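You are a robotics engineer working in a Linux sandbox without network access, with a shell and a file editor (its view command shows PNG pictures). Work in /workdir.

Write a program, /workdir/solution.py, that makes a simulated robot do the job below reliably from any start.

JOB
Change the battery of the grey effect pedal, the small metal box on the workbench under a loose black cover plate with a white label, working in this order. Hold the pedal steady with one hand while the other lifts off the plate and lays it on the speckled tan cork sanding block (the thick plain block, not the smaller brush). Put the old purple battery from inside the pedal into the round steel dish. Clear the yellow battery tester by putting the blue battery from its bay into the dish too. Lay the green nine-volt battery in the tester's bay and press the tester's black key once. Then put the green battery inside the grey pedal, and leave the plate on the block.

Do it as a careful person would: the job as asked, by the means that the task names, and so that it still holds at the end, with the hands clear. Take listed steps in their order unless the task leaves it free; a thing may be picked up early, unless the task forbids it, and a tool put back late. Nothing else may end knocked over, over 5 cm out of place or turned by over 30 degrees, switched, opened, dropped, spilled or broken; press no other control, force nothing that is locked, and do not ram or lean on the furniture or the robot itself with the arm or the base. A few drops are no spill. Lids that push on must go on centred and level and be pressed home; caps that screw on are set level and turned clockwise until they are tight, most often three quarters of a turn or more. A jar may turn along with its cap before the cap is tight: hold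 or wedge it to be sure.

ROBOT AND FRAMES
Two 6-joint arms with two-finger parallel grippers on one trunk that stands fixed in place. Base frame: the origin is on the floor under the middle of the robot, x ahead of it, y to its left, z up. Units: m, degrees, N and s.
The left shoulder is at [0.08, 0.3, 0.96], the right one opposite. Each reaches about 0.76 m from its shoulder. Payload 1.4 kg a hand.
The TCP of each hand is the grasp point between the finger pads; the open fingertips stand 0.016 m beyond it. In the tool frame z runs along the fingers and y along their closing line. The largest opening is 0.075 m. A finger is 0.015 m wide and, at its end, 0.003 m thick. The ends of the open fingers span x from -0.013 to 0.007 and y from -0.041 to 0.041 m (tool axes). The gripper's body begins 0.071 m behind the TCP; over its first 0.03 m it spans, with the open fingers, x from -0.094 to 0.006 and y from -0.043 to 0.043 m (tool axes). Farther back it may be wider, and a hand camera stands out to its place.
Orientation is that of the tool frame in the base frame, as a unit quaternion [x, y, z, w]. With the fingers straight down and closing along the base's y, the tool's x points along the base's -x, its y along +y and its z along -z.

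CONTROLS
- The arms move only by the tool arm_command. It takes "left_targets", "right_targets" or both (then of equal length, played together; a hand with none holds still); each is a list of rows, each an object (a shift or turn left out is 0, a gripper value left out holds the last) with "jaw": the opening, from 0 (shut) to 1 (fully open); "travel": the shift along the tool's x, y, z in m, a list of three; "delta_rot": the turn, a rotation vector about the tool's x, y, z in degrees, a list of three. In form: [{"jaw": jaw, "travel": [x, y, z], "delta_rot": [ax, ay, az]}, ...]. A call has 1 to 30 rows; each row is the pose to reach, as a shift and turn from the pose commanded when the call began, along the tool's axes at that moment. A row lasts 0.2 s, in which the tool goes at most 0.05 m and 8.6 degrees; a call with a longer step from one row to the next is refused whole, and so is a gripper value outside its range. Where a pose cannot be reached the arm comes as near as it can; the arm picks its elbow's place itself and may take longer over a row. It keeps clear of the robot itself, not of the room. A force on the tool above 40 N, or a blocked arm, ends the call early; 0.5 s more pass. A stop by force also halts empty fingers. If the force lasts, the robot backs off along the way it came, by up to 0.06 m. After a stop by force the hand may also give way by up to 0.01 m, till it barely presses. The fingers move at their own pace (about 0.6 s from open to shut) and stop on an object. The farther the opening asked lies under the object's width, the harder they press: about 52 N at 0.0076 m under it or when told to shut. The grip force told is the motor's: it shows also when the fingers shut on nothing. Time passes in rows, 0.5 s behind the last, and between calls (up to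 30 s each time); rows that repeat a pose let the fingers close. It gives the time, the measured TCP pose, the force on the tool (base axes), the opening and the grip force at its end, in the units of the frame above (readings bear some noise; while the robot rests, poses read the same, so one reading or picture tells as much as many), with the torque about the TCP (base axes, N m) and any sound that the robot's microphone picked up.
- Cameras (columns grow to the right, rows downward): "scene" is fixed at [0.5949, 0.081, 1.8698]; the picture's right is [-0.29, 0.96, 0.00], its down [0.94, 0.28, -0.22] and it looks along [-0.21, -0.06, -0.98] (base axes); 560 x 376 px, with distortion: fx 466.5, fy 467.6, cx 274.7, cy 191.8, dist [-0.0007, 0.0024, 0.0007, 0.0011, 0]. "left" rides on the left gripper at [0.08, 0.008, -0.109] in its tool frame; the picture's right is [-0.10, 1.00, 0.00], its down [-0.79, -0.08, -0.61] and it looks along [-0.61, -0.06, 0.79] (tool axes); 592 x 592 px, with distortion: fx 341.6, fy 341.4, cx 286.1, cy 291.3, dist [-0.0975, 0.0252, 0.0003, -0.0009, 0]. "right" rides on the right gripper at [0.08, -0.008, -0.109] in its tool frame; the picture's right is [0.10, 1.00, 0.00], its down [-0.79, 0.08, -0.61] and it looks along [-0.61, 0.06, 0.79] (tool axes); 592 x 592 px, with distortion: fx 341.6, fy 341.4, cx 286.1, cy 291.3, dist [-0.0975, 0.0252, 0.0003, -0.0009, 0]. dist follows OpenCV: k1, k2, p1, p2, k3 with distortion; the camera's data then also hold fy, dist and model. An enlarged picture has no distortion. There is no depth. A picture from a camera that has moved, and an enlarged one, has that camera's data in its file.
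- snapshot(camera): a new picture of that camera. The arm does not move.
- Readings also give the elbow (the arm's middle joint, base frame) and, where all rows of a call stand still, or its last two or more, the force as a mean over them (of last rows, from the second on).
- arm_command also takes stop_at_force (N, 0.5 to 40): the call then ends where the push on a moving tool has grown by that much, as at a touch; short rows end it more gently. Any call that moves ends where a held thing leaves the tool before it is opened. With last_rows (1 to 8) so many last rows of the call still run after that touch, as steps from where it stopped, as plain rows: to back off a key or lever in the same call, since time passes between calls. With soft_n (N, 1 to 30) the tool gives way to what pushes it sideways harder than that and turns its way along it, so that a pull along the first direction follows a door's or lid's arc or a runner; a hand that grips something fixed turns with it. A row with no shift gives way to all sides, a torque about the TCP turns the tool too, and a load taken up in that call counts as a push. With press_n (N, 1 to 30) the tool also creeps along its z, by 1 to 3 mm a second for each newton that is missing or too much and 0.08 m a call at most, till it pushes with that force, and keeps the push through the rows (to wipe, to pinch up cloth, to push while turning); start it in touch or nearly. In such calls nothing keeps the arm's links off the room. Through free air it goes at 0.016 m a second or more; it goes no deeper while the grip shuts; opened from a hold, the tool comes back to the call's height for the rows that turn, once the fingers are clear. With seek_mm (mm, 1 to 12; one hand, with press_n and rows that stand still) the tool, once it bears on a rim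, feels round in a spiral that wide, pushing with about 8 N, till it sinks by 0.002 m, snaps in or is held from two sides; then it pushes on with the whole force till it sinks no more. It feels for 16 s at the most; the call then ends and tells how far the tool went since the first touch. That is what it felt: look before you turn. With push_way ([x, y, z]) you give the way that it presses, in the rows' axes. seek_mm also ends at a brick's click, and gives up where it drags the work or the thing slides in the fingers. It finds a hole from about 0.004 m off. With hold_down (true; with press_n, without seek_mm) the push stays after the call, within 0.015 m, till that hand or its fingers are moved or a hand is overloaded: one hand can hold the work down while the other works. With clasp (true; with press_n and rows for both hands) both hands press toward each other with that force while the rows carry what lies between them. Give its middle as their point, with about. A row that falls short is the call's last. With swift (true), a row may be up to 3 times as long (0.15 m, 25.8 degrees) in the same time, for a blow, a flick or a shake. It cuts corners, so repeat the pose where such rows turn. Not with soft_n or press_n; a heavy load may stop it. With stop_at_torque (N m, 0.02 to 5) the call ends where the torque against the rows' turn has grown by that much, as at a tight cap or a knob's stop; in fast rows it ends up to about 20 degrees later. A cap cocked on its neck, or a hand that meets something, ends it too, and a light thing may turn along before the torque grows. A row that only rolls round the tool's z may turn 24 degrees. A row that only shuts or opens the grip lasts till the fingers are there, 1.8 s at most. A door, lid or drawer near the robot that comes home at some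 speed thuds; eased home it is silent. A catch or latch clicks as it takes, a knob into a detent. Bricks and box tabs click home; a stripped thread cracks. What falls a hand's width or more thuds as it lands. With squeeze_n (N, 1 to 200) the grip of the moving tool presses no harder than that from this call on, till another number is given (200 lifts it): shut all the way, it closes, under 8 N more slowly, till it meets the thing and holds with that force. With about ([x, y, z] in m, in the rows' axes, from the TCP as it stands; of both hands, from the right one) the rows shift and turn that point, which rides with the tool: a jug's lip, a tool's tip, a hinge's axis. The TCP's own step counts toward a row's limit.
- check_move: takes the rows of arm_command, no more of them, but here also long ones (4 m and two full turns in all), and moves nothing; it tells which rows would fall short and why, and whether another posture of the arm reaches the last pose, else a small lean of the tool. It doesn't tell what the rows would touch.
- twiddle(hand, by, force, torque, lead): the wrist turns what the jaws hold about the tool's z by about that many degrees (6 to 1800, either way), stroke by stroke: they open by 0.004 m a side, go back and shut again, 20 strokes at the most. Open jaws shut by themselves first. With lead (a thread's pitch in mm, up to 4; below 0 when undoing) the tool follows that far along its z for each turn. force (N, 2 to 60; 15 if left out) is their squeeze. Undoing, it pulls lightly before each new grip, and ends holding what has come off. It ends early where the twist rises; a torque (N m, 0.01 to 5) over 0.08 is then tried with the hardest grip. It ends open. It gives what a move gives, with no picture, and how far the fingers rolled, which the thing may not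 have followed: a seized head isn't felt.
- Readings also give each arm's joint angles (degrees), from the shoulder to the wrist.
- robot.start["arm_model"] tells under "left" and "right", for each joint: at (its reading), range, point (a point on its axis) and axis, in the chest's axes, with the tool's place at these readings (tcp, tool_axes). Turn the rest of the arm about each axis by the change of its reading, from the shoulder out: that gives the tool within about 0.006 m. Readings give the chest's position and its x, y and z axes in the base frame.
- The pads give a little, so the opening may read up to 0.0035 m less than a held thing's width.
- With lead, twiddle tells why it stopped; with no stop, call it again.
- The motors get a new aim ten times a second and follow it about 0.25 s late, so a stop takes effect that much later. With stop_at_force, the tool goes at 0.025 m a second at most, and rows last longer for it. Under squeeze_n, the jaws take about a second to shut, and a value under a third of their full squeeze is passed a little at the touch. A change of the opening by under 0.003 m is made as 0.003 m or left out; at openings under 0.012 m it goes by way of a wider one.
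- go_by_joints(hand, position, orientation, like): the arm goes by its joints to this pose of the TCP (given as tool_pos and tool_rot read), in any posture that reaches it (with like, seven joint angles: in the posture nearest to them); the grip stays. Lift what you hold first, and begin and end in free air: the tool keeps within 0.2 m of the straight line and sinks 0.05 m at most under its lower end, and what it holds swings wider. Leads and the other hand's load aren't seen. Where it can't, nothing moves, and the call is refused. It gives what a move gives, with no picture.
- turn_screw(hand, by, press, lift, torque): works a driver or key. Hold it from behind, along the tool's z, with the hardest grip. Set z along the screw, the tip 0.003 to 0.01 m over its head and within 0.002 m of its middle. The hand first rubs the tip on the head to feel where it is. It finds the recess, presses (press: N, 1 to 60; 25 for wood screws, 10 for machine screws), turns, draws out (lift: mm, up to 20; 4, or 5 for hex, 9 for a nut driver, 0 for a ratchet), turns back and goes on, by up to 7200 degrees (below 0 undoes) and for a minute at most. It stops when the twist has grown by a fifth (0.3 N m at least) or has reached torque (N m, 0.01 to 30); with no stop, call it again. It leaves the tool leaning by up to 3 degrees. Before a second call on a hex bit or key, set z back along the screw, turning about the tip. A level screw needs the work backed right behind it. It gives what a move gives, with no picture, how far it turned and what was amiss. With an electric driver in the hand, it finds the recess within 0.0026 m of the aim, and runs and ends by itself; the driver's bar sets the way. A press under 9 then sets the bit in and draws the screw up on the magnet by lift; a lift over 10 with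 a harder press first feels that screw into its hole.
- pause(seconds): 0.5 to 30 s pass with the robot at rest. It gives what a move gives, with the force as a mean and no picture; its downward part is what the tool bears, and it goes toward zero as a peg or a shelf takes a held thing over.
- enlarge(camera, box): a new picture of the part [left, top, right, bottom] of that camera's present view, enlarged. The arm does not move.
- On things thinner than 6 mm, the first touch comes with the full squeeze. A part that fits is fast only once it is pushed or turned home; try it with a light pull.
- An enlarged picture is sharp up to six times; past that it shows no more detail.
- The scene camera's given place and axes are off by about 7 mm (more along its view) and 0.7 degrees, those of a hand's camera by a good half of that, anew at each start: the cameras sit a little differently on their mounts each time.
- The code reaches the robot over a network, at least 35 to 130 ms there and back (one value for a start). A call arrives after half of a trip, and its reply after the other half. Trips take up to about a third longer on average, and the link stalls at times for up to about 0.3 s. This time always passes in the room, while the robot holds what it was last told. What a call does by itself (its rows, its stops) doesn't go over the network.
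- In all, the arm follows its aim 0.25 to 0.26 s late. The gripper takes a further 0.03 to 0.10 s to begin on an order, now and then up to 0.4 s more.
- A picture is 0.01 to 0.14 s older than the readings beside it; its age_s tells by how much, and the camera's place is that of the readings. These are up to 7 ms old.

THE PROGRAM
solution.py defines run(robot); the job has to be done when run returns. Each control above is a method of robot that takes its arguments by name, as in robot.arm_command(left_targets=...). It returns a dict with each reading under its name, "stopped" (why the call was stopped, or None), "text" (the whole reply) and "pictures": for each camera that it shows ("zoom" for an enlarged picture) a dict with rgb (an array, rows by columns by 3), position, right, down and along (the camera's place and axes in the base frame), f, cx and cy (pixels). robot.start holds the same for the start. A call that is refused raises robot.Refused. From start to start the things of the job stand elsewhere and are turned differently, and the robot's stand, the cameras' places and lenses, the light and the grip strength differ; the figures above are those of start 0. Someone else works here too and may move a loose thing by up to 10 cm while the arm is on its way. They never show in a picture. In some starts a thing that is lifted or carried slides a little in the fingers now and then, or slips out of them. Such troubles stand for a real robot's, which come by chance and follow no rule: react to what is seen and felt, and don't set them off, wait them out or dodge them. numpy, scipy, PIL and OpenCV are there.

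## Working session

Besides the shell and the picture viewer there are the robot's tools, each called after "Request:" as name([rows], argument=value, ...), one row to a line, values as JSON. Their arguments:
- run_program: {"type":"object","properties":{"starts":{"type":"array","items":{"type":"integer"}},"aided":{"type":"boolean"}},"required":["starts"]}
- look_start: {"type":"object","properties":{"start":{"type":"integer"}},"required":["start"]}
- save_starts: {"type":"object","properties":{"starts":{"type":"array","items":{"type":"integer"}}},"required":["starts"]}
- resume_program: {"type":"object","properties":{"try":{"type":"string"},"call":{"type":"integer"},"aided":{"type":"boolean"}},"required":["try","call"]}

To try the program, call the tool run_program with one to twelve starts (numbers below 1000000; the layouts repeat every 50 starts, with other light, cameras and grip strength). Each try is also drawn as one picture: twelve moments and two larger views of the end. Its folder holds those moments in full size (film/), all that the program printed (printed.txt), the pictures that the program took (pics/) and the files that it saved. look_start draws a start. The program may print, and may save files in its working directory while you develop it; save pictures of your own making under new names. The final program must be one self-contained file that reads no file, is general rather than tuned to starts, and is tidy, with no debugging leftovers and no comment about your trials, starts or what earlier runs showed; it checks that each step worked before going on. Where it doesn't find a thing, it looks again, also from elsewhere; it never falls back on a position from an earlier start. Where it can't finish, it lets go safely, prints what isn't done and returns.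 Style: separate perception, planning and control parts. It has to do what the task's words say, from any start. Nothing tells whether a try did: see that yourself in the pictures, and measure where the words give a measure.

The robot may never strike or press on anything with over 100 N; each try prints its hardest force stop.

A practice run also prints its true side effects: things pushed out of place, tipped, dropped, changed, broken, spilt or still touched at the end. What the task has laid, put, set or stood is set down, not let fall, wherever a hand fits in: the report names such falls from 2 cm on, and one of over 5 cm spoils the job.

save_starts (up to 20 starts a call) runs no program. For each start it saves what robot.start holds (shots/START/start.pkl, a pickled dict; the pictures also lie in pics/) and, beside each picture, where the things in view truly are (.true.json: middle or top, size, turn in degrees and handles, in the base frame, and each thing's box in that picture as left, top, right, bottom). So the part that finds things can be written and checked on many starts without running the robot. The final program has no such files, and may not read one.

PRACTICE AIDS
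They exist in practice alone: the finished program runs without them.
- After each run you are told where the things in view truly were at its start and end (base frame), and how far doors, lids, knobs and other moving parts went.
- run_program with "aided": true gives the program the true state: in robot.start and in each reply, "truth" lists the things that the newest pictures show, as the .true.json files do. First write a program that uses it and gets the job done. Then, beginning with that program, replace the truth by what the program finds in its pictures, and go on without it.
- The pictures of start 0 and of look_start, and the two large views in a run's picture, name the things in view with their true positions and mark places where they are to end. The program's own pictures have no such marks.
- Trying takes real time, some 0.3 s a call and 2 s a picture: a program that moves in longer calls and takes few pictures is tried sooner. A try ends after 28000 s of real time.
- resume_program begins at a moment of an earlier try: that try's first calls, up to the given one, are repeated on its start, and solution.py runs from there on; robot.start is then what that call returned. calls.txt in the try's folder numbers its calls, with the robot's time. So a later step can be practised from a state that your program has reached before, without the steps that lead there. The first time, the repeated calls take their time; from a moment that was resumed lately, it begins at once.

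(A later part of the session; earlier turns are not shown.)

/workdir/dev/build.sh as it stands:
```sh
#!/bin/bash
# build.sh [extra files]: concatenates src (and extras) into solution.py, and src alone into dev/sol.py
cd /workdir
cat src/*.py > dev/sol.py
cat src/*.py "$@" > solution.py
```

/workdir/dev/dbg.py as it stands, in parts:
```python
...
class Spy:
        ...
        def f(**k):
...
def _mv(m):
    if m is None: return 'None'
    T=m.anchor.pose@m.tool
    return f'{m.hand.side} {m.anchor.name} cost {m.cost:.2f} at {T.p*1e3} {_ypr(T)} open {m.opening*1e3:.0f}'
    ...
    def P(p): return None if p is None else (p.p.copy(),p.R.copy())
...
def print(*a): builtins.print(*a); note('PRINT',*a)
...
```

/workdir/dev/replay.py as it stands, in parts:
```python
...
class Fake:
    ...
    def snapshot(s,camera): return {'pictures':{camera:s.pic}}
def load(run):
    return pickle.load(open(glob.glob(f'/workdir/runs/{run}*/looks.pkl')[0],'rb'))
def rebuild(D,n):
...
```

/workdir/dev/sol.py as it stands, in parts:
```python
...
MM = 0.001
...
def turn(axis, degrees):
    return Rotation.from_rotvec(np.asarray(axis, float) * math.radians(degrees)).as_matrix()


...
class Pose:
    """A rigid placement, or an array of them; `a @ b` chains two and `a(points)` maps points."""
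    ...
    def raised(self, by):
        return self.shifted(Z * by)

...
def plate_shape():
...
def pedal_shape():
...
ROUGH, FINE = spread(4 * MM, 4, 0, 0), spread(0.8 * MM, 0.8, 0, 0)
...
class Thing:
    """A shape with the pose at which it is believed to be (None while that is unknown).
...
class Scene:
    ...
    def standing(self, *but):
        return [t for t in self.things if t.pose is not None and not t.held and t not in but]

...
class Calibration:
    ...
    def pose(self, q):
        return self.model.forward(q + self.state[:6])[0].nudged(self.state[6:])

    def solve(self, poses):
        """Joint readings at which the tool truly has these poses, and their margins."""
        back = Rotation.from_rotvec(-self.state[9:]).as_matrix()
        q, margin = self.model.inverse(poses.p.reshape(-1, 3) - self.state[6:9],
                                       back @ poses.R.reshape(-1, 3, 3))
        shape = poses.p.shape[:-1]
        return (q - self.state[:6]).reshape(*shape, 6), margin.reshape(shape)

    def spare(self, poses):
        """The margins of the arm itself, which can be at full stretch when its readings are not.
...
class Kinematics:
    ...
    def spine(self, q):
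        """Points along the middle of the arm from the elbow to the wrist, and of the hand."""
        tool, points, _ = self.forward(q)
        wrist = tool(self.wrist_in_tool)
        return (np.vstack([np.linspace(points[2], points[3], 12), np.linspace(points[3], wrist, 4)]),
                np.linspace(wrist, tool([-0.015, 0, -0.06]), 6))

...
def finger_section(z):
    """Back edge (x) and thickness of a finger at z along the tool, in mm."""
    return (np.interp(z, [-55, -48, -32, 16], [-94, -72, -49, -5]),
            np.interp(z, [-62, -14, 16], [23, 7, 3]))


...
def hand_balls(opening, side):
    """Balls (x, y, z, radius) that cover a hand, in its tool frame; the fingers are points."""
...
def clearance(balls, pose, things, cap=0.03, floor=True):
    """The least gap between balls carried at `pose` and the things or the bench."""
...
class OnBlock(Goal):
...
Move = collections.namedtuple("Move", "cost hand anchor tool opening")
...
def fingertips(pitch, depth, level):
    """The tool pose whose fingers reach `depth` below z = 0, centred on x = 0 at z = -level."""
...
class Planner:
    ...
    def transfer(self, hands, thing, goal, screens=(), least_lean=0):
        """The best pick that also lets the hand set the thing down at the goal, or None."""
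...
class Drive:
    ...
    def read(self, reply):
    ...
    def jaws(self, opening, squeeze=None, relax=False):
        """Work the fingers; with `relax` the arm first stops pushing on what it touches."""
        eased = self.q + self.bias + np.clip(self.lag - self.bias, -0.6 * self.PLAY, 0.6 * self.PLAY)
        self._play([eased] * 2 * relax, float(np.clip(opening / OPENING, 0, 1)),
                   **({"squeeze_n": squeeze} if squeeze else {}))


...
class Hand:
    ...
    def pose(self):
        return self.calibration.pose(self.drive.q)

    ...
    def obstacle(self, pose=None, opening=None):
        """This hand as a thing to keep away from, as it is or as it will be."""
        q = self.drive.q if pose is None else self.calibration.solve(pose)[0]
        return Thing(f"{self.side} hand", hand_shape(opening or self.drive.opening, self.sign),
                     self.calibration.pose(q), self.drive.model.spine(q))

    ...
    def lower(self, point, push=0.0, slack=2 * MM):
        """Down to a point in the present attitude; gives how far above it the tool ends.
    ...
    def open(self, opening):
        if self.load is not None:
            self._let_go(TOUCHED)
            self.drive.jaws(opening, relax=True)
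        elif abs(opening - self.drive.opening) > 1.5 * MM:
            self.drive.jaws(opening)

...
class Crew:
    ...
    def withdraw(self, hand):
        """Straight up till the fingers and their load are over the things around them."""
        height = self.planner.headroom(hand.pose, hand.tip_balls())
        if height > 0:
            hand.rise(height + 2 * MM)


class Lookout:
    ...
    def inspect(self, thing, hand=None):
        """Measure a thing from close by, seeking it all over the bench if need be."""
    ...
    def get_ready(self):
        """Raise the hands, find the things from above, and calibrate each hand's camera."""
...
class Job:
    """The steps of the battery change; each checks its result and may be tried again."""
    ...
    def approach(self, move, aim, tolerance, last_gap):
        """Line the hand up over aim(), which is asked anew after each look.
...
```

```bash
cd /workdir/runs/025_start31; python3 -c "
import cv2,glob
fs=sorted(glob.glob('pics/*_left.png')); print([f[5:8] for f in fs])
a=cv2.imread('pics/077_left.png'); b=cv2.imread('pics/080_left.png')
import numpy as np
g=lambda im:np.uint8(255*(im/255)**0.6)
cv2.imwrite('/workdir/view/a.png',np.hstack([cv2.resize(g(a[20:320,100:500]),None,fx=2,fy=2,interpolation=cv2.INTER_CUBIC),cv2.resize(g(b[20:320,100:500]),None,fx=2,fy=2,interpolation=cv2.INTER_CUBIC)]))"
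```

```text
['000', '010', '020', '050', '053', '056', '058', '064', '069', '071', '075', '077', '080', '082', '092', '096', '100', '102', '104', '109', '115', '119', '123', '126', '128', '134', '165', '167', '171', '174', '176', '181']
```

View /workdir/view/a.png

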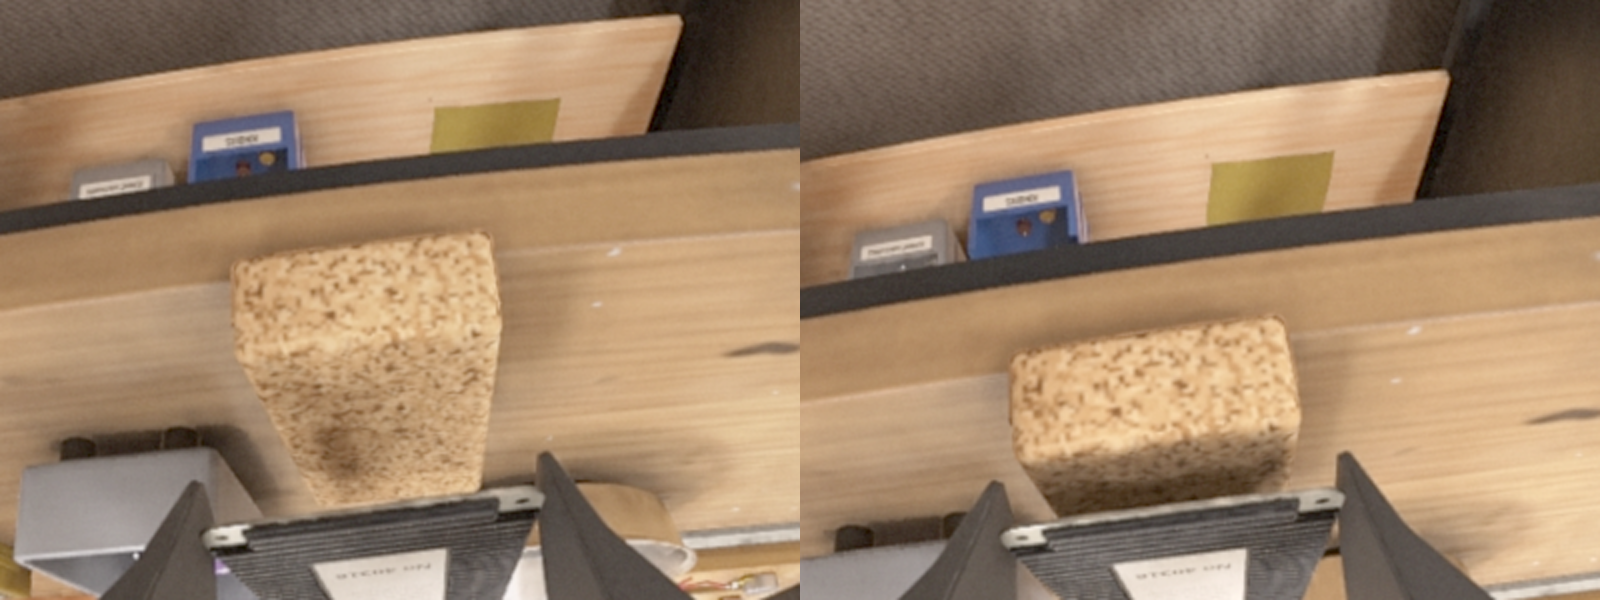

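```bash
cd /workdir/runs/025_start31; python3 -c "
import cv2,pickle,numpy as np
D=pickle.load(open('looks.pkl','rb')); L={l['n']:l for l in D['looks'] if 'n' in l}
a,b=[cv2.imdecode(L[n]['pic']['rgb'],1) for n in (77,101)]
g=lambda im:np.uint8(255*(im/255)**0.6)
cv2.imwrite('/workdir/view/a.png',np.hstack([cv2.resize(g(a[40:340,130:450]),None,fx=2.5,fy=2.5,interpolation=cv2.INTER_CUBIC),cv2.resize(g(b[40:340,130:450]),None,fx=2.5,fy=2.5,interpolation=cv2.INTER_CUBIC)]))"
```

```text
(no output)
```

View /workdir/view/a.png

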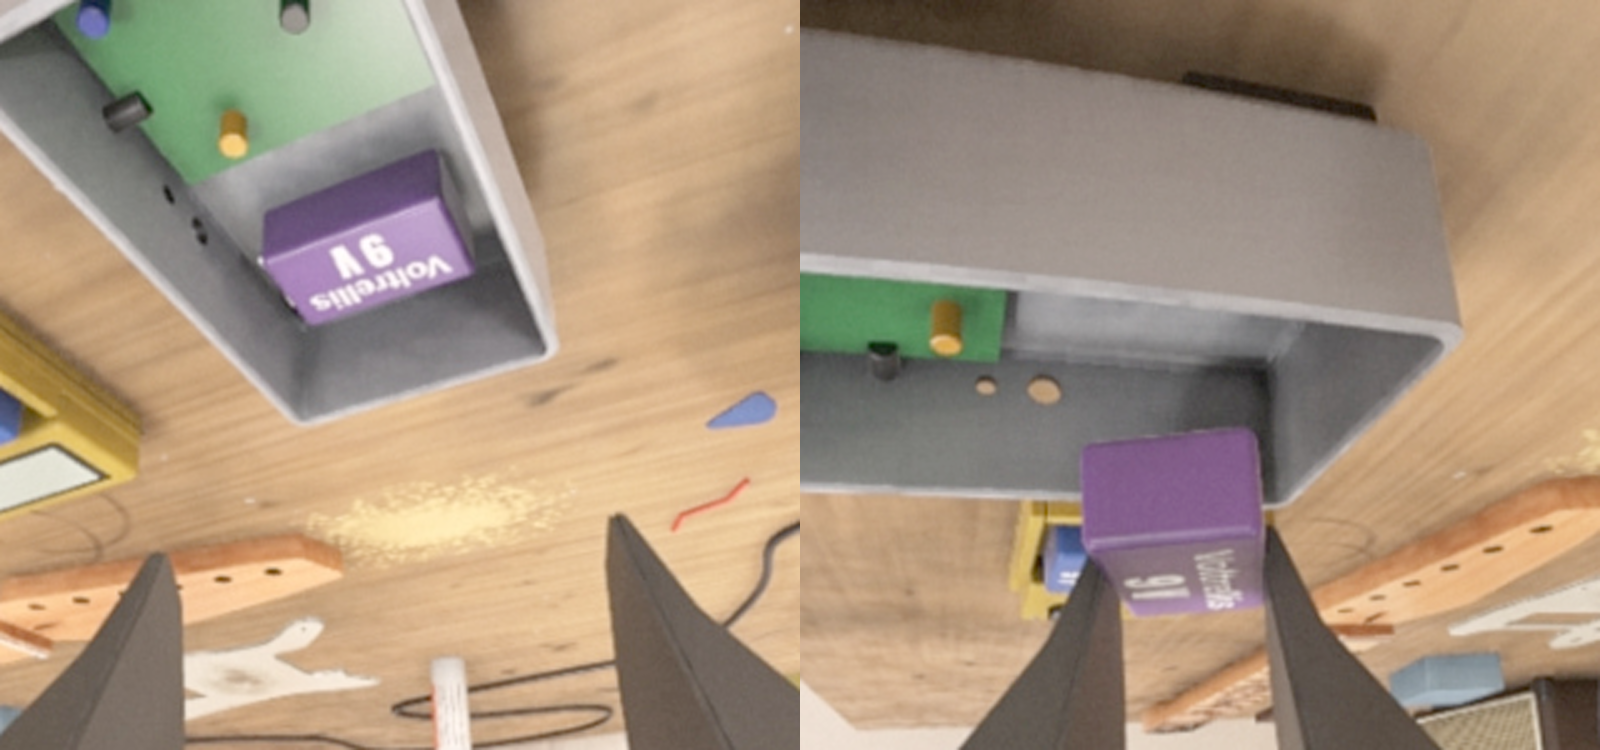

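```bash
cd /workdir; cat > dev/x_hold.py <<'E'
def main(spy):
    job=Job(spy); job.lookout.get_ready(); s=job.scene; pedal=s.pedal; hand=job.crew.right
    rng=np.random.default_rng(int(spy.start['right_tool_pos'][0]*1e5)%1000)
    trials=list(itertools.product([(0,2.5),(-3,2.5),(3,2.5),(0,4.5)],[(12,0),(6,0),(6,7)]))
    trials=[trials[k] for k in rng.permutation(len(trials))]
    def tr():
        spy.snapshot(camera='right'); t=spy.truth['pedal']; return np.array(t['centre'])*1e3,t['yaw']
    for (dt,dz),(sq,floor) in trials:
        try:
            job.lookout.inspect(pedal,hand)
            tool=Pose(np.array([56.2,-32.2,24])*MM,turn(Z,61))@Pose(np.array([dt,0,dz])*MM)@fingertips(55,9*MM,0.0)
            move=Move(0,hand,pedal,tool,0.026)
            hand.open(0.026); job.approach(move,lambda:pedal.pose@tool,1.5*MM,16*MM)
            short=hand.lower((pedal.pose@tool).p,slack=2.5*MM)
            a=tr(); hand.drive.jaws(floor*MM,sq); r=spy.pause(seconds=1.0); b=tr()
            builtins.print(f'dt {dt} dz {dz} short {short*1e3:.1f} sq {sq} floor {floor}: w {hand.drive.opening*1e3:.1f}/{r["right_gripper_width"]*1e3:.1f} g {r["right_gripper_force"]:.0f} moved',(b[0]-a[0])[:2],'%.0f'%(b[1]-a[1]))
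            hand.open(0.026); pedal.doubt=ROUGH; s.plate.doubt=ROUGH; job.crew.withdraw(hand)
        except (Mishap,Stuck) as e:
            builtins.print('skip',e); job.crew.withdraw(hand)
E
dev/build.sh dev/dbg.py dev/x_hold.py
```

```text
(no output)
```

Request:
run_program(starts=[22,28,19,20], aided=true)

```text
start 22: the program ran to its end; ended at 270 s after 178 calls; force stops 0; side effects: grey pedal was pushed out of place; picture: runs/026_start22/film.png
truly, at the start (base frame, m): grey effect pedal middle [0.47, -0.07, 0.904], turned 0.0 degrees; pedal base plate middle [0.445, -0.064, 0.929], turned 0.0 degrees; sanding block middle [0.41, 0.17, 0.895], turned -61.0 degrees; old nine-volt battery middle [0.498, -0.071, 0.904], turned -90.0 degrees; steel parts dish middle [0.55, 0.1, 0.901], turned -90.0 degrees; blue nine-volt battery middle [0.502, -0.225, 0.902], turned -90.0 degrees; green nine-volt battery middle [0.384, -0.19, 0.888], turned 116.0 degrees; tester bay top [0.502, -0.223, 0.894], turned -90.0 degrees; battery test key middle [0.502, -0.285, 0.909], slid to -0.0 (shut 0.0, open 0.002); battery tester middle [0.52, -0.25, 0.893], turned -90.0 degrees; grey pedal jack middle [0.446, -0.109, 0.902], turned to 0.0 degrees (shut 0.0, open 8.0); scorched soldering board middle [0.715, 0.265, 0.883], turned -90.0 degrees; desoldering wick middle [0.691, 0.114, 0.884], turned -20.0 degrees; spare guitar neck middle [0.678, -0.509, 0.89], turned -90.0 degrees; red plectrum middle [0.664, 0.045, 0.881], turned -60.0 degrees
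truly, at the end (base frame, m): grey effect pedal middle [0.516, -0.02, 0.904], turned -48.0 degrees; pedal base plate middle [0.499, 0.001, 0.929], turned -46.0 degrees; sanding block middle [0.41, 0.17, 0.895], turned -61.0 degrees; old nine-volt battery middle [0.534, -0.04, 0.904], turned -136.0 degrees; steel parts dish middle [0.553, 0.103, 0.901], turned -89.0 degrees; blue nine-volt battery middle [0.502, -0.225, 0.902], turned -90.0 degrees; tester bay top [0.502, -0.223, 0.894], turned -90.0 degrees; battery test key middle [0.502, -0.285, 0.909], slid to -0.0 (shut 0.0, open 0.002); grey pedal jack middle [0.471, -0.028, 0.902], turned to 0.0 degrees (shut 0.0, open 8.0); blue plectrum middle [0.66, 0.009, 0.881], turned 10.0 degrees; battery tester middle [0.52, -0.25, 0.893], turned -90.0 degrees; red plectrum middle [0.664, 0.045, 0.881], turned -60.0 degrees; wire offcut middle [0.732, -0.01, 0.882], turned -50.0 degrees; desoldering wick middle [0.691, 0.114, 0.884], turned -20.0 degrees; guitar lead plug middle [0.765, 0.106, 0.887], turned 1.0 degrees; red hookup wire middle [0.675, 0.238, 0.908], turned -90.0 degrees
truly, parts that move: battery test key slides from 0 (shut) to 2 (open) mm: -0 at the start, -0 to -0 on the way, -0 at the end; grey pedal jack turns from 0 (shut) to 8 (open) degrees: 0 at the start, 0 to 0 on the way, 0 at the end
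dt 3 dz 2.5 short -0.1 sq 6 floor 7: w 8.1/8.1 g 0 moved [16. 22.] -23
dt -3 dz 2.5 short 1.3 sq 6 floor 7: w 7.3/7.3 g 9 moved [-1.  1.] 0
dt -3 dz 2.5 short 1.8 sq 12 floor 0: w 0.0/0.0 g 0 moved [7. 7.] -4
dt 0 dz 2.5 short -0.1 sq 6 floor 7: w 9.2/9.2 g 18 moved [0. 1.] -1
dt 3 dz 2.5 short -1.5 sq 6 floor 0: w 10.3/10.3 g 3 moved [2. 2.] -2
dt -3 dz 2.5 short 2.0 sq 6 floor 0: w 0.0/0.0 g 0 moved [2. 2.] -1
dt 0 dz 4.5 short -0.8 sq 6 floor 0: w 8.6/8.6 g 17 moved [0. 0.] 0
dt 3 dz 2.5 short 1.0 sq 12 floor 0: w 8.1/8.1 g 12 moved [7. 6.] -7
dt 0 dz 4.5 short -0.2 sq 6 floor 7: w 6.5/6.5 g 0 moved [13.  7.] -10
dt 0 dz 2.5 short 2.2 sq 6 floor 0: w 8.6/8.6 g 17 moved [0. 2.] 0
dt 0 dz 4.5 short -0.8 sq 12 floor 0: w 8.1/8.1 g 10 moved [0. 0.] 1
dt 0 dz 2.5 short -0.6 sq 12 floor 0: w 10.0/10.0 g 17 moved [0. 0.] -1
real time 241

start 28: the program ran to its end; ended at 305 s after 202 calls; force stops 0; side effects: grey pedal was pushed out of place; picture: runs/026_start28/film.png
truly, at the start (base frame, m): grey effect pedal middle [0.47, -0.02, 0.904], turned 0.0 degrees; pedal base plate middle [0.445, -0.014, 0.929], turned 0.0 degrees; sanding block middle [0.366, 0.211, 0.895], turned 96.0 degrees; old nine-volt battery middle [0.498, -0.021, 0.904], turned -90.0 degrees; steel parts dish middle [0.523, 0.142, 0.901], turned -23.0 degrees; blue nine-volt battery middle [0.502, -0.175, 0.902], turned -90.0 degrees; green nine-volt battery middle [0.386, -0.188, 0.888], turned -89.0 degrees; tester bay top [0.502, -0.173, 0.894], turned -90.0 degrees; battery test key middle [0.502, -0.235, 0.909], slid to -0.0 (shut 0.0, open 0.002); battery tester middle [0.52, -0.2, 0.893], turned -90.0 degrees; volume pot middle [0.675, 0.32, 0.903],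 turned -90.0 degrees; pot holding block middle [0.675, 0.305, 0.895], turned -90.0 degrees; top bench drawer middle [0.535, -0.62, 0.76], slid to 0.0 (shut 0.0, open 0.36); spare guitar neck middle [0.678, -0.459, 0.89], turned -90.0 degrees; case latch wing middle [0.605, 0.656, 0.912], turned to 0.0 degrees (shut 0.0, open 180.0); scorched soldering board middle [0.715, 0.315, 0.883], turned -90.0 degrees
truly, at the end (base frame, m): grey effect pedal middle [0.497, 0.025, 0.904], turned -33.0 degrees; pedal base plate middle [0.471, 0.035, 0.929], turned -30.0 degrees; sanding block middle [0.366, 0.211, 0.895], turned 96.0 degrees; old nine-volt battery middle [0.517, 0.005, 0.904], turned -119.0 degrees; steel parts dish middle [0.523, 0.142, 0.901], turned -23.0 degrees; blue nine-volt battery middle [0.502, -0.175, 0.902], turned -90.0 degrees; green nine-volt battery middle [0.386, -0.188, 0.888], turned -89.0 degrees; tester bay top [0.502, -0.173, 0.894], turned -90.0 degrees; battery test key middle [0.502, -0.235, 0.909], slid to -0.0 (shut 0.0, open 0.002); grey pedal jack middle [0.456, 0.006, 0.902], turned to 0.0 degrees (shut 0.0, open 8.0); battery tester middle [0.52, -0.2, 0.893], turned -90.0 degrees; blue plectrum middle [0.66, 0.059, 0.881], turned 10.0 degrees; red plectrum middle [0.664, 0.095, 0.881], turned -60.0 degrees; wire offcut middle [0.732, 0.04, 0.882], turned -50.0 degrees; desoldering wick middle [0.691, 0.164, 0.884], turned -20.0 degrees; guitar lead plug middle [0.765, 0.156, 0.887], turned 1.0 degrees
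truly, parts that move: battery test key slides from 0 (shut) to 2 (open) mm: -0 at the start, -0 to -0 on the way, -0 at the end; top bench drawer slides from 0 (shut) to 360 (open) mm: 0 at the start, 0 to 0 on the way, 0 at the end; case latch wing turns from 0 (shut) to 180 (open) degrees: 0 at the start, 0 to 0 on the way, 0 at the end; grey pedal jack turns from 0 (shut) to 8 (open) degrees: 0 at the start, 0 to 0 on the way, 0 at the end
dt -3 dz 2.5 short 0.8 sq 12 floor 0: w 0.0/0.0 g 0 moved [-1.  3.] 1
dt 0 dz 4.5 short -1.1 sq 6 floor 0: w 8.4/8.4 g 20 moved [-1.  1.] -1
dt 0 dz 4.5 short -0.6 sq 12 floor 0: w 8.7/8.7 g 9 moved [-1.  0.] 0
dt 3 dz 2.5 short 1.2 sq 6 floor 7: w 7.2/6.1 g 0 moved [ 6. 14.] -11
dt 0 dz 2.5 short 2.4 sq 12 floor 0: w 0.0/0.0 g 17 moved [3. 4.] -2
dt 3 dz 2.5 short 0.2 sq 12 floor 0: w 0.0/0.0 g 7 moved [4. 5.] -3
dt -3 dz 2.5 short 0.5 sq 6 floor 0: w 0.0/0.0 g 10 moved [12. 12.] -13
dt 0 dz 2.5 short 1.5 sq 6 floor 7: w 7.8/7.8 g 8 moved [1. 2.] -1
dt 0 dz 4.5 short 0.1 sq 6 floor 7: w 7.0/7.0 g 0 moved [5. 4.] -3
dt 3 dz 2.5 short -1.6 sq 6 floor 0: w 11.9/11.9 g 8 moved [ 0. -1.] 0
dt 0 dz 2.5 short -0.4 sq 6 floor 0: w 8.4/8.4 g 26 moved [0. 1.] 0
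dt -3 dz 2.5 short 1.8 sq 6 floor 7: w 6.7/6.7 g 7 moved [-1.  0.] 0
real time 275

start 19: the program ran to its end; ended at 332 s after 185 calls; force stops 0; side effects: none; picture: runs/026_start19/film.png
truly, at the start (base frame, m): grey effect pedal middle [0.42, -0.02, 0.904], turned 0.0 degrees; pedal base plate middle [0.395, -0.014, 0.929], turned 0.0 degrees; sanding block middle [0.391, 0.091, 0.895], turned -44.0 degrees; old nine-volt battery middle [0.448, -0.021, 0.904], turned -90.0 degrees; steel parts dish middle [0.489, 0.268, 0.901], turned -85.0 degrees; blue nine-volt battery middle [0.452, -0.175, 0.902], turned -90.0 degrees; green nine-volt battery middle [0.385, -0.114, 0.888], turned 148.0 degrees; tester bay top [0.452, -0.173, 0.894], turned -90.0 degrees; battery test key middle [0.452, -0.235, 0.909], slid to -0.0 (shut 0.0, open 0.002); volume pot middle [0.625, 0.32, 0.903], turned -90.0 degrees; red hookup wire middle [0.625, 0.288, 0.908], turned -90.0 degrees; pot holding block middle [0.625, 0.305, 0.895], turned -90.0 degrees; desoldering wick middle [0.641, 0.164, 0.884], turned -20.0 degrees; battery tester middle [0.47, -0.2, 0.893], turned -90.0 degrees; scorched soldering board middle [0.665, 0.315, 0.883], turned -90.0 degrees; red plectrum middle [0.614, 0.095, 0.881], turned -60.0 degrees
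truly, at the end (base frame, m): grey effect pedal middle [0.428, -0.001, 0.904], turned -10.0 degrees; pedal base plate middle [0.404, 0.007, 0.929], turned -9.0 degrees; sanding block middle [0.393, 0.099, 0.895], turned -39.0 degrees; old nine-volt battery middle [0.456, -0.007, 0.904], turned -100.0 degrees; steel parts dish middle [0.489, 0.268, 0.901], turned -85.0 degrees; blue nine-volt battery middle [0.452, -0.175, 0.902], turned -90.0 degrees; green nine-volt battery middle [0.385, -0.114, 0.888], turned 148.0 degrees; tester bay top [0.452, -0.173, 0.894], turned -90.0 degrees; battery test key middle [0.452, -0.235, 0.909], slid to -0.0 (shut 0.0, open 0.002); grey pedal jack middle [0.398, -0.034, 0.902], turned to 0.0 degrees (shut 0.0, open 8.0); battery tester middle [0.47, -0.2, 0.893], turned -90.0 degrees; blue plectrum middle [0.61, 0.059, 0.881], turned 10.0 degrees; red plectrum middle [0.614, 0.095, 0.881], turned -60.0 degrees; wire offcut middle [0.682, 0.04, 0.882], turned -50.0 degrees; desoldering wick middle [0.641, 0.164, 0.884], turned -20.0 degrees; guitar lead plug middle [0.715, 0.156, 0.887], turned 1.0 degrees
truly, parts that move: battery test key slides from 0 (shut) to 2 (open) mm: -0 at the start, -0 to -0 on the way, -0 at the end; top bench drawer slides from 0 (shut) to 360 (open) mm: 0 at the start, 0 to 0 on the way, 0 at the end; grey pedal jack turns from 0 (shut) to 8 (open) degrees: 0 at the start, 0 to 0 on the way, 0 at the end
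dt -3 dz 2.5 short 0.7 sq 6 floor 7: w 7.7/7.7 g 2 moved [0. 0.] 0
dt 0 dz 4.5 short 2.1 sq 6 floor 0: w 0.0/0.0 g 15 moved [0. 1.] 1
dt 0 dz 2.5 short 2.1 sq 12 floor 0: w 8.2/8.2 g 10 moved [-1.  1.] 0
dt 0 dz 4.5 short 0.7 sq 12 floor 0: w 0.0/0.0 g 0 moved [3. 9.] -6
dt -3 dz 2.5 short 1.2 sq 6 floor 0: w 8.6/8.6 g 9 moved [-1.  0.] 0
dt 3 dz 2.5 short 0.5 sq 6 floor 7: w 11.0/11.0 g 7 moved [1. 1.] -1
dt 3 dz 2.5 short 0.7 sq 6 floor 0: w 11.5/11.5 g 7 moved [1. 0.] -1
dt 0 dz 4.5 short -0.3 sq 6 floor 7: w 8.8/8.8 g 18 moved [0. 1.] 0
dt 0 dz 2.5 short 0.6 sq 6 floor 0: w 8.6/8.6 g 8 moved [-1.  0.] 0
dt -3 dz 2.5 short 1.6 sq 12 floor 0: w 9.4/9.4 g 18 moved [0. 0.] 1
dt 0 dz 2.5 short 0.6 sq 6 floor 7: w 9.1/9.1 g 17 moved [-1.  1.] 0
dt 3 dz 2.5 short 2.3 sq 12 floor 0: w 0.0/0.0 g 0 moved [7. 5.] -4
real time 295

start 20: the program ran to its end; ended at 287 s after 179 calls; force stops 0; side effects: grey pedal was pushed out of place; picture: runs/026_start20/film.png
truly, at the start (base frame, m): grey effect pedal middle [0.42, -0.02, 0.904], turned 0.0 degrees; pedal base plate middle [0.395, -0.014, 0.929], turned 0.0 degrees; sanding block middle [0.342, 0.228, 0.895], turned 37.0 degrees; old nine-volt battery middle [0.448, -0.021, 0.904], turned -90.0 degrees; steel parts dish middle [0.5, 0.15, 0.901], turned -90.0 degrees; blue nine-volt battery middle [0.452, -0.175, 0.902], turned -90.0 degrees; green nine-volt battery middle [0.314, -0.131, 0.888], turned 164.0 degrees; tester bay top [0.452, -0.173, 0.894], turned -90.0 degrees; battery test key middle [0.452, -0.235, 0.909], slid to -0.0 (shut 0.0, open 0.002); pot holding block middle [0.625, 0.305, 0.895], turned -90.0 degrees; battery tester middle [0.47, -0.2, 0.893], turned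 -90.0 degrees; desoldering wick middle [0.641, 0.164, 0.884], turned -20.0 degrees; scorched soldering board middle [0.665, 0.315, 0.883], turned -90.0 degrees; red plectrum middle [0.614, 0.095, 0.881], turned -60.0 degrees; top bench drawer middle [0.485, -0.62, 0.76], slid to 0.0 (shut 0.0, open 0.36); blue plectrum middle [0.61, 0.059, 0.881], turned 10.0 degrees
truly, at the end (base frame, m): grey effect pedal middle [0.452, 0.029, 0.904], turned -39.0 degrees; pedal base plate middle [0.43, 0.044, 0.929], turned -36.0 degrees; sanding block middle [0.342, 0.228, 0.895], turned 37.0 degrees; old nine-volt battery middle [0.472, 0.009, 0.904], turned -129.0 degrees; steel parts dish middle [0.5, 0.15, 0.901], turned -90.0 degrees; blue nine-volt battery middle [0.452, -0.175, 0.902], turned -90.0 degrees; green nine-volt battery middle [0.314, -0.131, 0.888], turned 164.0 degrees; tester bay top [0.452, -0.173, 0.894], turned -90.0 degrees; battery test key middle [0.452, -0.235, 0.909], slid to -0.0 (shut 0.0, open 0.002); grey pedal jack middle [0.409, 0.014, 0.902], turned to 0.0 degrees (shut 0.0, open 8.0); battery tester middle [0.47, -0.2, 0.893], turned -90.0 degrees; blue plectrum middle [0.61, 0.059, 0.881], turned 10.0 degrees; red plectrum middle [0.614, 0.095, 0.881], turned -60.0 degrees; wire offcut middle [0.682, 0.04, 0.882], turned -50.0 degrees; desoldering wick middle [0.641, 0.164, 0.884], turned -20.0 degrees; guitar lead plug middle [0.715, 0.156, 0.887], turned 1.0 degrees
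truly, parts that move: battery test key slides from 0 (shut) to 2 (open) mm: -0 at the start, -0 to -0 on the way, -0 at the end; top bench drawer slides from 0 (shut) to 360 (open) mm: 0 at the start, 0 to 0 on the way, 0 at the end; grey pedal jack turns from 0 (shut) to 8 (open) degrees: 0 at the start, 0 to 0 on the way, 0 at the end
dt 0 dz 4.5 short 0.7 sq 6 floor 0: w 7.0/7.0 g 8 moved [-2.  1.] 0
dt 0 dz 2.5 short 1.9 sq 6 floor 7: w 7.4/7.4 g 11 moved [0. 0.] 0
dt 0 dz 4.5 short 1.8 sq 12 floor 0: w 7.0/7.0 g 11 moved [-1.  1.] 0
dt 0 dz 2.5 short 2.2 sq 6 floor 0: w 7.8/7.8 g 8 moved [-1.  0.] 1
dt -3 dz 2.5 short 1.3 sq 12 floor 0: w 0.0/0.0 g 0 moved [2. 3.] 0
dt -3 dz 2.5 short -0.3 sq 6 floor 7: w 6.9/8.1 g 2 moved [2. 5.] -4
dt 3 dz 2.5 short 1.0 sq 12 floor 0: w 8.1/8.1 g 11 moved [2. 7.] -6
dt 3 dz 2.5 short 1.2 sq 6 floor 0: w 9.7/9.7 g 25 moved [1. 2.] -1
dt 0 dz 2.5 short 2.0 sq 12 floor 0: w 0.0/0.0 g 0 moved [11. 12.] -11
dt -3 dz 2.5 short 1.6 sq 6 floor 0: w 0.0/0.0 g 0 moved [7. 8.] -7
dt 0 dz 4.5 short -0.1 sq 6 floor 7: w 9.2/9.2 g 24 moved [0. 2.] -1
dt 3 dz 2.5 short 0.3 sq 6 floor 7: w 6.9/6.7 g 6 moved [11.  8.] -10
real time 259
```

```bash
cd /workdir; cat > dev/t44.py <<'E'
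from replay import *
import replay as rp,time
for run in sys.argv[1:]:
    D=load(run); ns=[l['n'] for l in D['looks'] if 'n' in l and not l['opened'] and all(t[1] is not None for t in l['things'][:5])]
    job,L,by=rebuild(D,ns[3]); P=job.planner; s=job.scene; g=OnBlock(s,s.block); left,right=job.crew.hands
    builtins.print(run,s.pedal.pose.p*1e3)
    for least in (0,38):
        pick=P.transfer([left],s.plate,g,least_lean=least); builtins.print(' ',least,rp._mv(pick))
        if not pick: continue
        other=[left.obstacle((pick.anchor.pose@pick.tool).raised(z),pick.opening) for z in (0,0.05)]
        for yaw in (37,45,53,61):
          o=[]
          for pitch in (35,40,45,50,55):
            T=s.pedal.pose@Pose(np.array([56.2,-32.2,24])*MM,turn(Z,yaw))@fingertips(pitch,9*MM,0.0)
            q,m=right.calibration.solve(T); b=hand_balls(0.022,-1)
            arm,hand=right.drive.model.spine(q); gap=min(min(cdist(np.vstack([arm,hand]), a).min(), cdist(arm, h).min()) for a,h in [t.spine for t in other])
            o.append('p%d sp%.0f cl%.0f/%.0f j%.0f'%(pitch,min(m,right.calibration.spare(T)),clearance(b,T,s.standing())*1e3,clearance(b,T,other)*1e3,gap*1e3))
          builtins.print('    yaw',yaw,' | '.join(o))
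E
cd dev; OMP_NUM_THREADS=1 timeout 500 python3 t44.py 025_start39 025_start4 025_start31 025_start35 025_start37
```

```text
025_start39 [514.  -53.4 904. ]
  0 left plate cost 1.63 at [432.6 -47.6 936.8] yaw 0 pitch 35 roll 0 open 75
    yaw 37 p35 sp44 cl2/10 j118 | p40 sp55 cl2/4 j121 | p45 sp65 cl2/1 j124 | p50 sp72 cl1/4 j125 | p55 sp70 cl1/1 j126
    yaw 45 p35 sp41 cl4/17 j125 | p40 sp52 cl3/12 j129 | p45 sp61 cl2/12 j134 | p50 sp65 cl2/14 j138 | p55 sp62 cl1/11 j141
    yaw 53 p35 sp33 cl2/21 j130 | p40 sp47 cl2/21 j137 | p45 sp56 cl2/20 j143 | p50 sp58 cl1/19 j148 | p55 sp55 cl1/16 j153
    yaw 61 p35 sp22 cl1/24 j136 | p40 sp40 cl0/24 j143 | p45 sp50 cl0/23 j151 | p50 sp52 cl1/22 j157 | p55 sp48 cl-0/20 j164
  38 left plate cost 2.30 at [432.2 -47.6 936.4] yaw 0 pitch 40 roll 0 open 75
    yaw 37 p35 sp44 cl2/15 j124 | p40 sp55 cl2/8 j126 | p45 sp65 cl2/6 j129 | p50 sp72 cl1/10 j130 | p55 sp70 cl1/7 j130
    yaw 45 p35 sp41 cl4/23 j130 | p40 sp52 cl3/19 j135 | p45 sp61 cl2/19 j138 | p50 sp65 cl2/20 j142 | p55 sp62 cl1/18 j144
    yaw 53 p35 sp33 cl2/30 j136 | p40 sp47 cl2/29 j142 | p45 sp56 cl2/29 j147 | p50 sp58 cl1/28 j153 | p55 sp55 cl1/26 j157
    yaw 61 p35 sp22 cl1/30 j140 | p40 sp40 cl0/30 j148 | p45 sp50 cl0/30 j154 | p50 sp52 cl1/30 j161 | p55 sp48 cl-0/29 j167
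025_start4 [522.4 -65.7 904. ]
  0 left plate cost 3.76 at [441.5 -58.7 936.8] yaw -1 pitch 35 roll -0 open 75
    yaw 37 p35 sp44 cl2/10 j119 | p40 sp55 cl2/3 j121 | p45 sp65 cl2/1 j124 | p50 sp73 cl1/4 j126 | p55 sp72 cl1/1 j128
    yaw 45 p35 sp39 cl3/16 j126 | p40 sp52 cl3/12 j130 | p45 sp61 cl2/11 j135 | p50 sp66 cl2/14 j139 | p55 sp64 cl0/11 j142
    yaw 53 p35 sp31 cl2/21 j131 | p40 sp47 cl2/20 j138 | p45 sp56 cl2/19 j144 | p50 sp59 cl1/18 j150 | p55 sp57 cl1/16 j155
    yaw 61 p35 sp21 cl1/24 j137 | p40 sp40 cl0/24 j144 | p45 sp50 cl0/22 j152 | p50 sp53 cl1/22 j159 | p55 sp50 cl-0/20 j165
  38 left plate cost 4.43 at [441.2 -58.7 936.4] yaw -1 pitch 40 roll -0 open 75
    yaw 37 p35 sp44 cl2/14 j125 | p40 sp55 cl2/8 j127 | p45 sp65 cl2/6 j130 | p50 sp73 cl1/10 j131 | p55 sp72 cl1/7 j131
    yaw 45 p35 sp39 cl3/23 j131 | p40 sp52 cl3/19 j136 | p45 sp61 cl2/18 j140 | p50 sp66 cl2/20 j143 | p55 sp64 cl0/17 j146
    yaw 53 p35 sp31 cl2/30 j137 | p40 sp47 cl2/29 j143 | p45 sp56 cl2/28 j149 | p50 sp59 cl1/27 j154 | p55 sp57 cl1/25 j159
    yaw 61 p35 sp21 cl1/30 j142 | p40 sp40 cl0/30 j150 | p45 sp50 cl0/30 j156 | p50 sp53 cl1/30 j163 | p55 sp50 cl-0/29 j169
025_start31 [512.3  11.7 904. ]
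  0 left plate cost 0.78 at [432.5  18.7 937.3] yaw -0 pitch 20 roll 0 open 75
    yaw 37 p35 sp5 cl2/-9 j106 | p40 sp29 cl2/-9 j107 | p45 sp53 cl2/-10 j107 | p50 sp71 cl1/-12 j108 | p55 sp80 cl1/-11 j111
    yaw 45 p35 sp2 cl3/-9 j115 | p40 sp25 cl3/-8 j117 | p45 sp48 cl2/-9 j120 | p50 sp69 cl2/-11 j122 | p55 sp73 cl1/-10 j126
    yaw 53 p35 sp-4 cl2/-7 j123 | p40 sp19 cl2/-7 j127 | p45 sp41 cl2/-8 j132 | p50 sp62 cl1/-10 j136 | p55 sp65 cl1/-8 j141
    yaw 61 p35 sp-12 cl1/-4 j130 | p40 sp9 cl0/-1 j137 | p45 sp30 cl0/-4 j143 | p50 sp50 cl1/-3 j149 | p55 sp58 cl-0/-3 j155
  38 left plate cost 1.96 at [430.9  18.7 936.4] yaw -0 pitch 40 roll 0 open 75
    yaw 37 p35 sp5 cl2/14 j135 | p40 sp29 cl2/8 j131 | p45 sp53 cl2/7 j126 | p50 sp71 cl1/10 j123 | p55 sp80 cl1/7 j122
    yaw 45 p35 sp2 cl3/23 j142 | p40 sp25 cl3/19 j141 | p45 sp48 cl2/19 j139 | p50 sp69 cl2/20 j138 | p55 sp73 cl1/18 j138
    yaw 53 p35 sp-4 cl2/30 j148 | p40 sp19 cl2/29 j151 | p45 sp41 cl2/29 j151 | p50 sp62 cl1/27 j152 | p55 sp65 cl1/25 j153
    yaw 61 p35 sp-12 cl1/30 j153 | p40 sp9 cl0/30 j161 | p45 sp30 cl0/30 j163 | p50 sp50 cl1/30 j165 | p55 sp58 cl-0/29 j168
025_start35 [518.5 -28.3 904. ]
  0 left plate cost 1.50 at [438.7 -20.8 937.2] yaw -1 pitch 25 roll 0 open 75
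    yaw 37 p35 sp30 cl2/-0 j121 | p40 sp53 cl2/-0 j122 | p45 sp64 cl2/-2 j120 | p50 sp74 cl1/-4 j119 | p55 sp76 cl1/-7 j118
    yaw 45 p35 sp25 cl3/0 j128 | p40 sp48 cl2/-1 j132 | p45 sp61 cl2/-1 j132 | p50 sp70 cl2/-2 j133 | p55 sp68 cl0/-4 j134
    yaw 53 p35 sp19 cl2/2 j134 | p40 sp40 cl2/2 j140 | p45 sp57 cl2/1 j144 | p50 sp63 cl1/-0 j147 | p55 sp61 cl1/-2 j149
    yaw 61 p35 sp10 cl1/5 j140 | p40 sp30 cl0/6 j148 | p45 sp49 cl0/4 j154 | p50 sp57 cl1/4 j159 | p55 sp53 cl-0/2 j162
  38 left plate cost 4.02 at [437.5 -20.8 936.4] yaw -1 pitch 40 roll 0 open 75
    yaw 37 p35 sp30 cl2/14 j137 | p40 sp53 cl2/7 j138 | p45 sp64 cl2/6 j133 | p50 sp74 cl1/9 j129 | p55 sp76 cl1/7 j127
    yaw 45 p35 sp25 cl3/22 j143 | p40 sp48 cl2/19 j147 | p45 sp61 cl2/18 j145 | p50 sp70 cl2/20 j143 | p55 sp68 cl0/17 j142
    yaw 53 p35 sp19 cl2/30 j149 | p40 sp40 cl2/28 j155 | p45 sp57 cl2/28 j157 | p50 sp63 cl1/27 j156 | p55 sp61 cl1/25 j157
    yaw 61 p35 sp10 cl1/30 j153 | p40 sp30 cl0/30 j161 | p45 sp49 cl0/30 j167 | p50 sp57 cl1/30 j170 | p55 sp53 cl-0/28 j172Traceback (most recent call last):
  File "/workdir/dev/t44.py", line 5, in <module>
    job,L,by=rebuild(D,ns[3]); P=job.planner; s=job.scene; g=OnBlock(s,s.block); left,right=job.crew.hands
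                       ~~^^^
IndexError: list index out of range
```

```bash
cd /workdir; cat > dev/t45.py <<'E'
from replay import *
pedal=Thing('pedal',pedal_shape(),Pose(Z*0.904)); plate=Thing('plate',plate_shape(),Pose(np.array([-0.025,0.006,0.9295])))
def dense(opening):
    half=opening/MM/2; b=[]
    for z in np.arange(16,-30,-1.0):
        back,thick=finger_section(z)
        for x,y,s in itertools.product(np.linspace(6.5,back,8),(0,thick),(1,-1)): b.append((x,s*(half+y),z,0))
    return np.array(b)*MM
for depth in (9,11,13,15):
  for yaw in (45,53):
    o=[]
    for pitch in (40,45,50,55):
        a=math.radians(90-yaw); L=depth*(math.tan(math.radians(pitch))+1/math.tan(math.radians(pitch)))
        mid=np.array([58-L*math.sin(a)/2,-34+L*math.cos(a)/2]); n=np.array([math.cos(a),-math.sin(a)]); w=(np.array([61,-37])-mid)@n; c=mid+n*w/2
        T=pedal.pose@Pose(np.array([*c,24])*MM,turn(Z,yaw))@fingertips(pitch,depth*MM,0.0)
        best=max((min(clearance(dense(op*MM),T,[pedal]),clearance(dense(op*MM),T,[plate])),op) for op in range(18,44,2))
        o.append('p%d c%s w%.0f op%d cl%.1f/%.1f'%(pitch,c,w,best[1],*[clearance(dense(best[1]*MM),T,[t])*1e3 for t in (pedal,plate)]))
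    builtins.print('depth',depth,'yaw',yaw,' | '.join(o))
E
cd dev; OMP_NUM_THREADS=1 timeout 500 python3 t45.py
```

```text
depth 9 yaw 45 p40 c[ 56.3 -32.3] w13 op20 cl2.6/2.5 | p45 c[ 56.3 -32.3] w13 op20 cl2.2/1.9 | p50 c[ 56.3 -32.3] w13 op18 cl1.3/2.2 | p55 c[ 56.1 -32.1] w14 op18 cl1.0/1.7
depth 9 yaw 53 p40 c[ 57.7 -30.6] w13 op22 cl2.9/2.9 | p45 c[ 57.7 -30.7] w13 op22 cl2.4/2.4 | p50 c[ 57.7 -30.6] w13 op22 cl2.0/2.0 | p55 c[ 57.6 -30.4] w13 op22 cl1.7/1.6
depth 11 yaw 45 p40 c[ 55.6 -31.6] w15 op18 cl1.3/1.8 | p45 c[ 55.6 -31.6] w15 op18 cl1.4/1.2 | p50 c[ 55.6 -31.6] w15 op18 cl1.3/0.8 | p55 c[ 55.4 -31.4] w16 op18 cl0.9/0.5
depth 11 yaw 53 p40 c[ 57.2 -29.6] w15 op20 cl2.5/2.5 | p45 c[ 57.3 -29.7] w15 op20 cl2.2/2.0 | p50 c[ 57.2 -29.6] w15 op20 cl1.7/1.6 | p55 c[ 57.1 -29.3] w15 op20 cl1.3/1.2
depth 13 yaw 45 p40 c[ 54.8 -30.8] w17 op18 cl0.3/0.5 | p45 c[ 54.9 -30.9] w17 op18 cl0.4/0.1 | p50 c[ 54.8 -30.8] w17 op18 cl0.3/-0.2 | p55 c[ 54.6 -30.6] w18 op18 cl0.1/-0.5
depth 13 yaw 53 p40 c[ 56.8 -28.5] w17 op20 cl1.6/1.4 | p45 c[ 56.8 -28.6] w17 op20 cl1.7/0.8 | p50 c[ 56.8 -28.5] w17 op18 cl0.6/1.3 | p55 c[ 56.7 -28.2] w17 op18 cl0.3/0.9
depth 15 yaw 45 p40 c[ 54.1 -30.1] w19 op18 cl-0.4/-0.4 | p45 c[ 54.2 -30.2] w19 op18 cl-0.4/-1.0 | p50 c[ 54.1 -30.1] w19 op18 cl-0.5/-1.1 | p55 c[ 53.9 -29.9] w20 op18 cl-0.7/-0.7
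depth 15 yaw 53 p40 c[ 56.4 -27.5] w19 op20 cl0.6/0.4 | p45 c[ 56.4 -27.6] w19 op18 cl-0.1/0.4 | p50 c[ 56.4 -27.5] w19 op18 cl-0.2/0.1 | p55 c[ 56.2 -27.1] w20 op18 cl-0.4/-0.3
```

```bash
cd /workdir; python3 - <<'E'
s=open('dev/x_hold.py').read()
s=s.replace("itertools.product([(0,2.5),(-3,2.5),(3,2.5),(0,4.5)],[(12,0),(6,0),(6,7)])","itertools.product([(0,0),(-3,2),(3,2),(0,3)],[(12,55),(7,55),(7,50)])")
s=s.replace("for (dt,dz),(sq,floor) in trials","for (dt,dz),(sq,pitch) in trials").replace("[56.2,-32.2,24])*MM,turn(Z,61)","[57.2,-29.6,24])*MM,turn(Z,53)").replace("fingertips(55,9*MM","fingertips(pitch,11*MM").replace("0.026","0.021").replace("floor*MM","0.0").replace("floor {floor}","pitch {pitch}")
open('dev/x_hold.py','w').write(s)
E
dev/build.sh dev/dbg.py dev/x_hold.py
```

```text
(no output)
```

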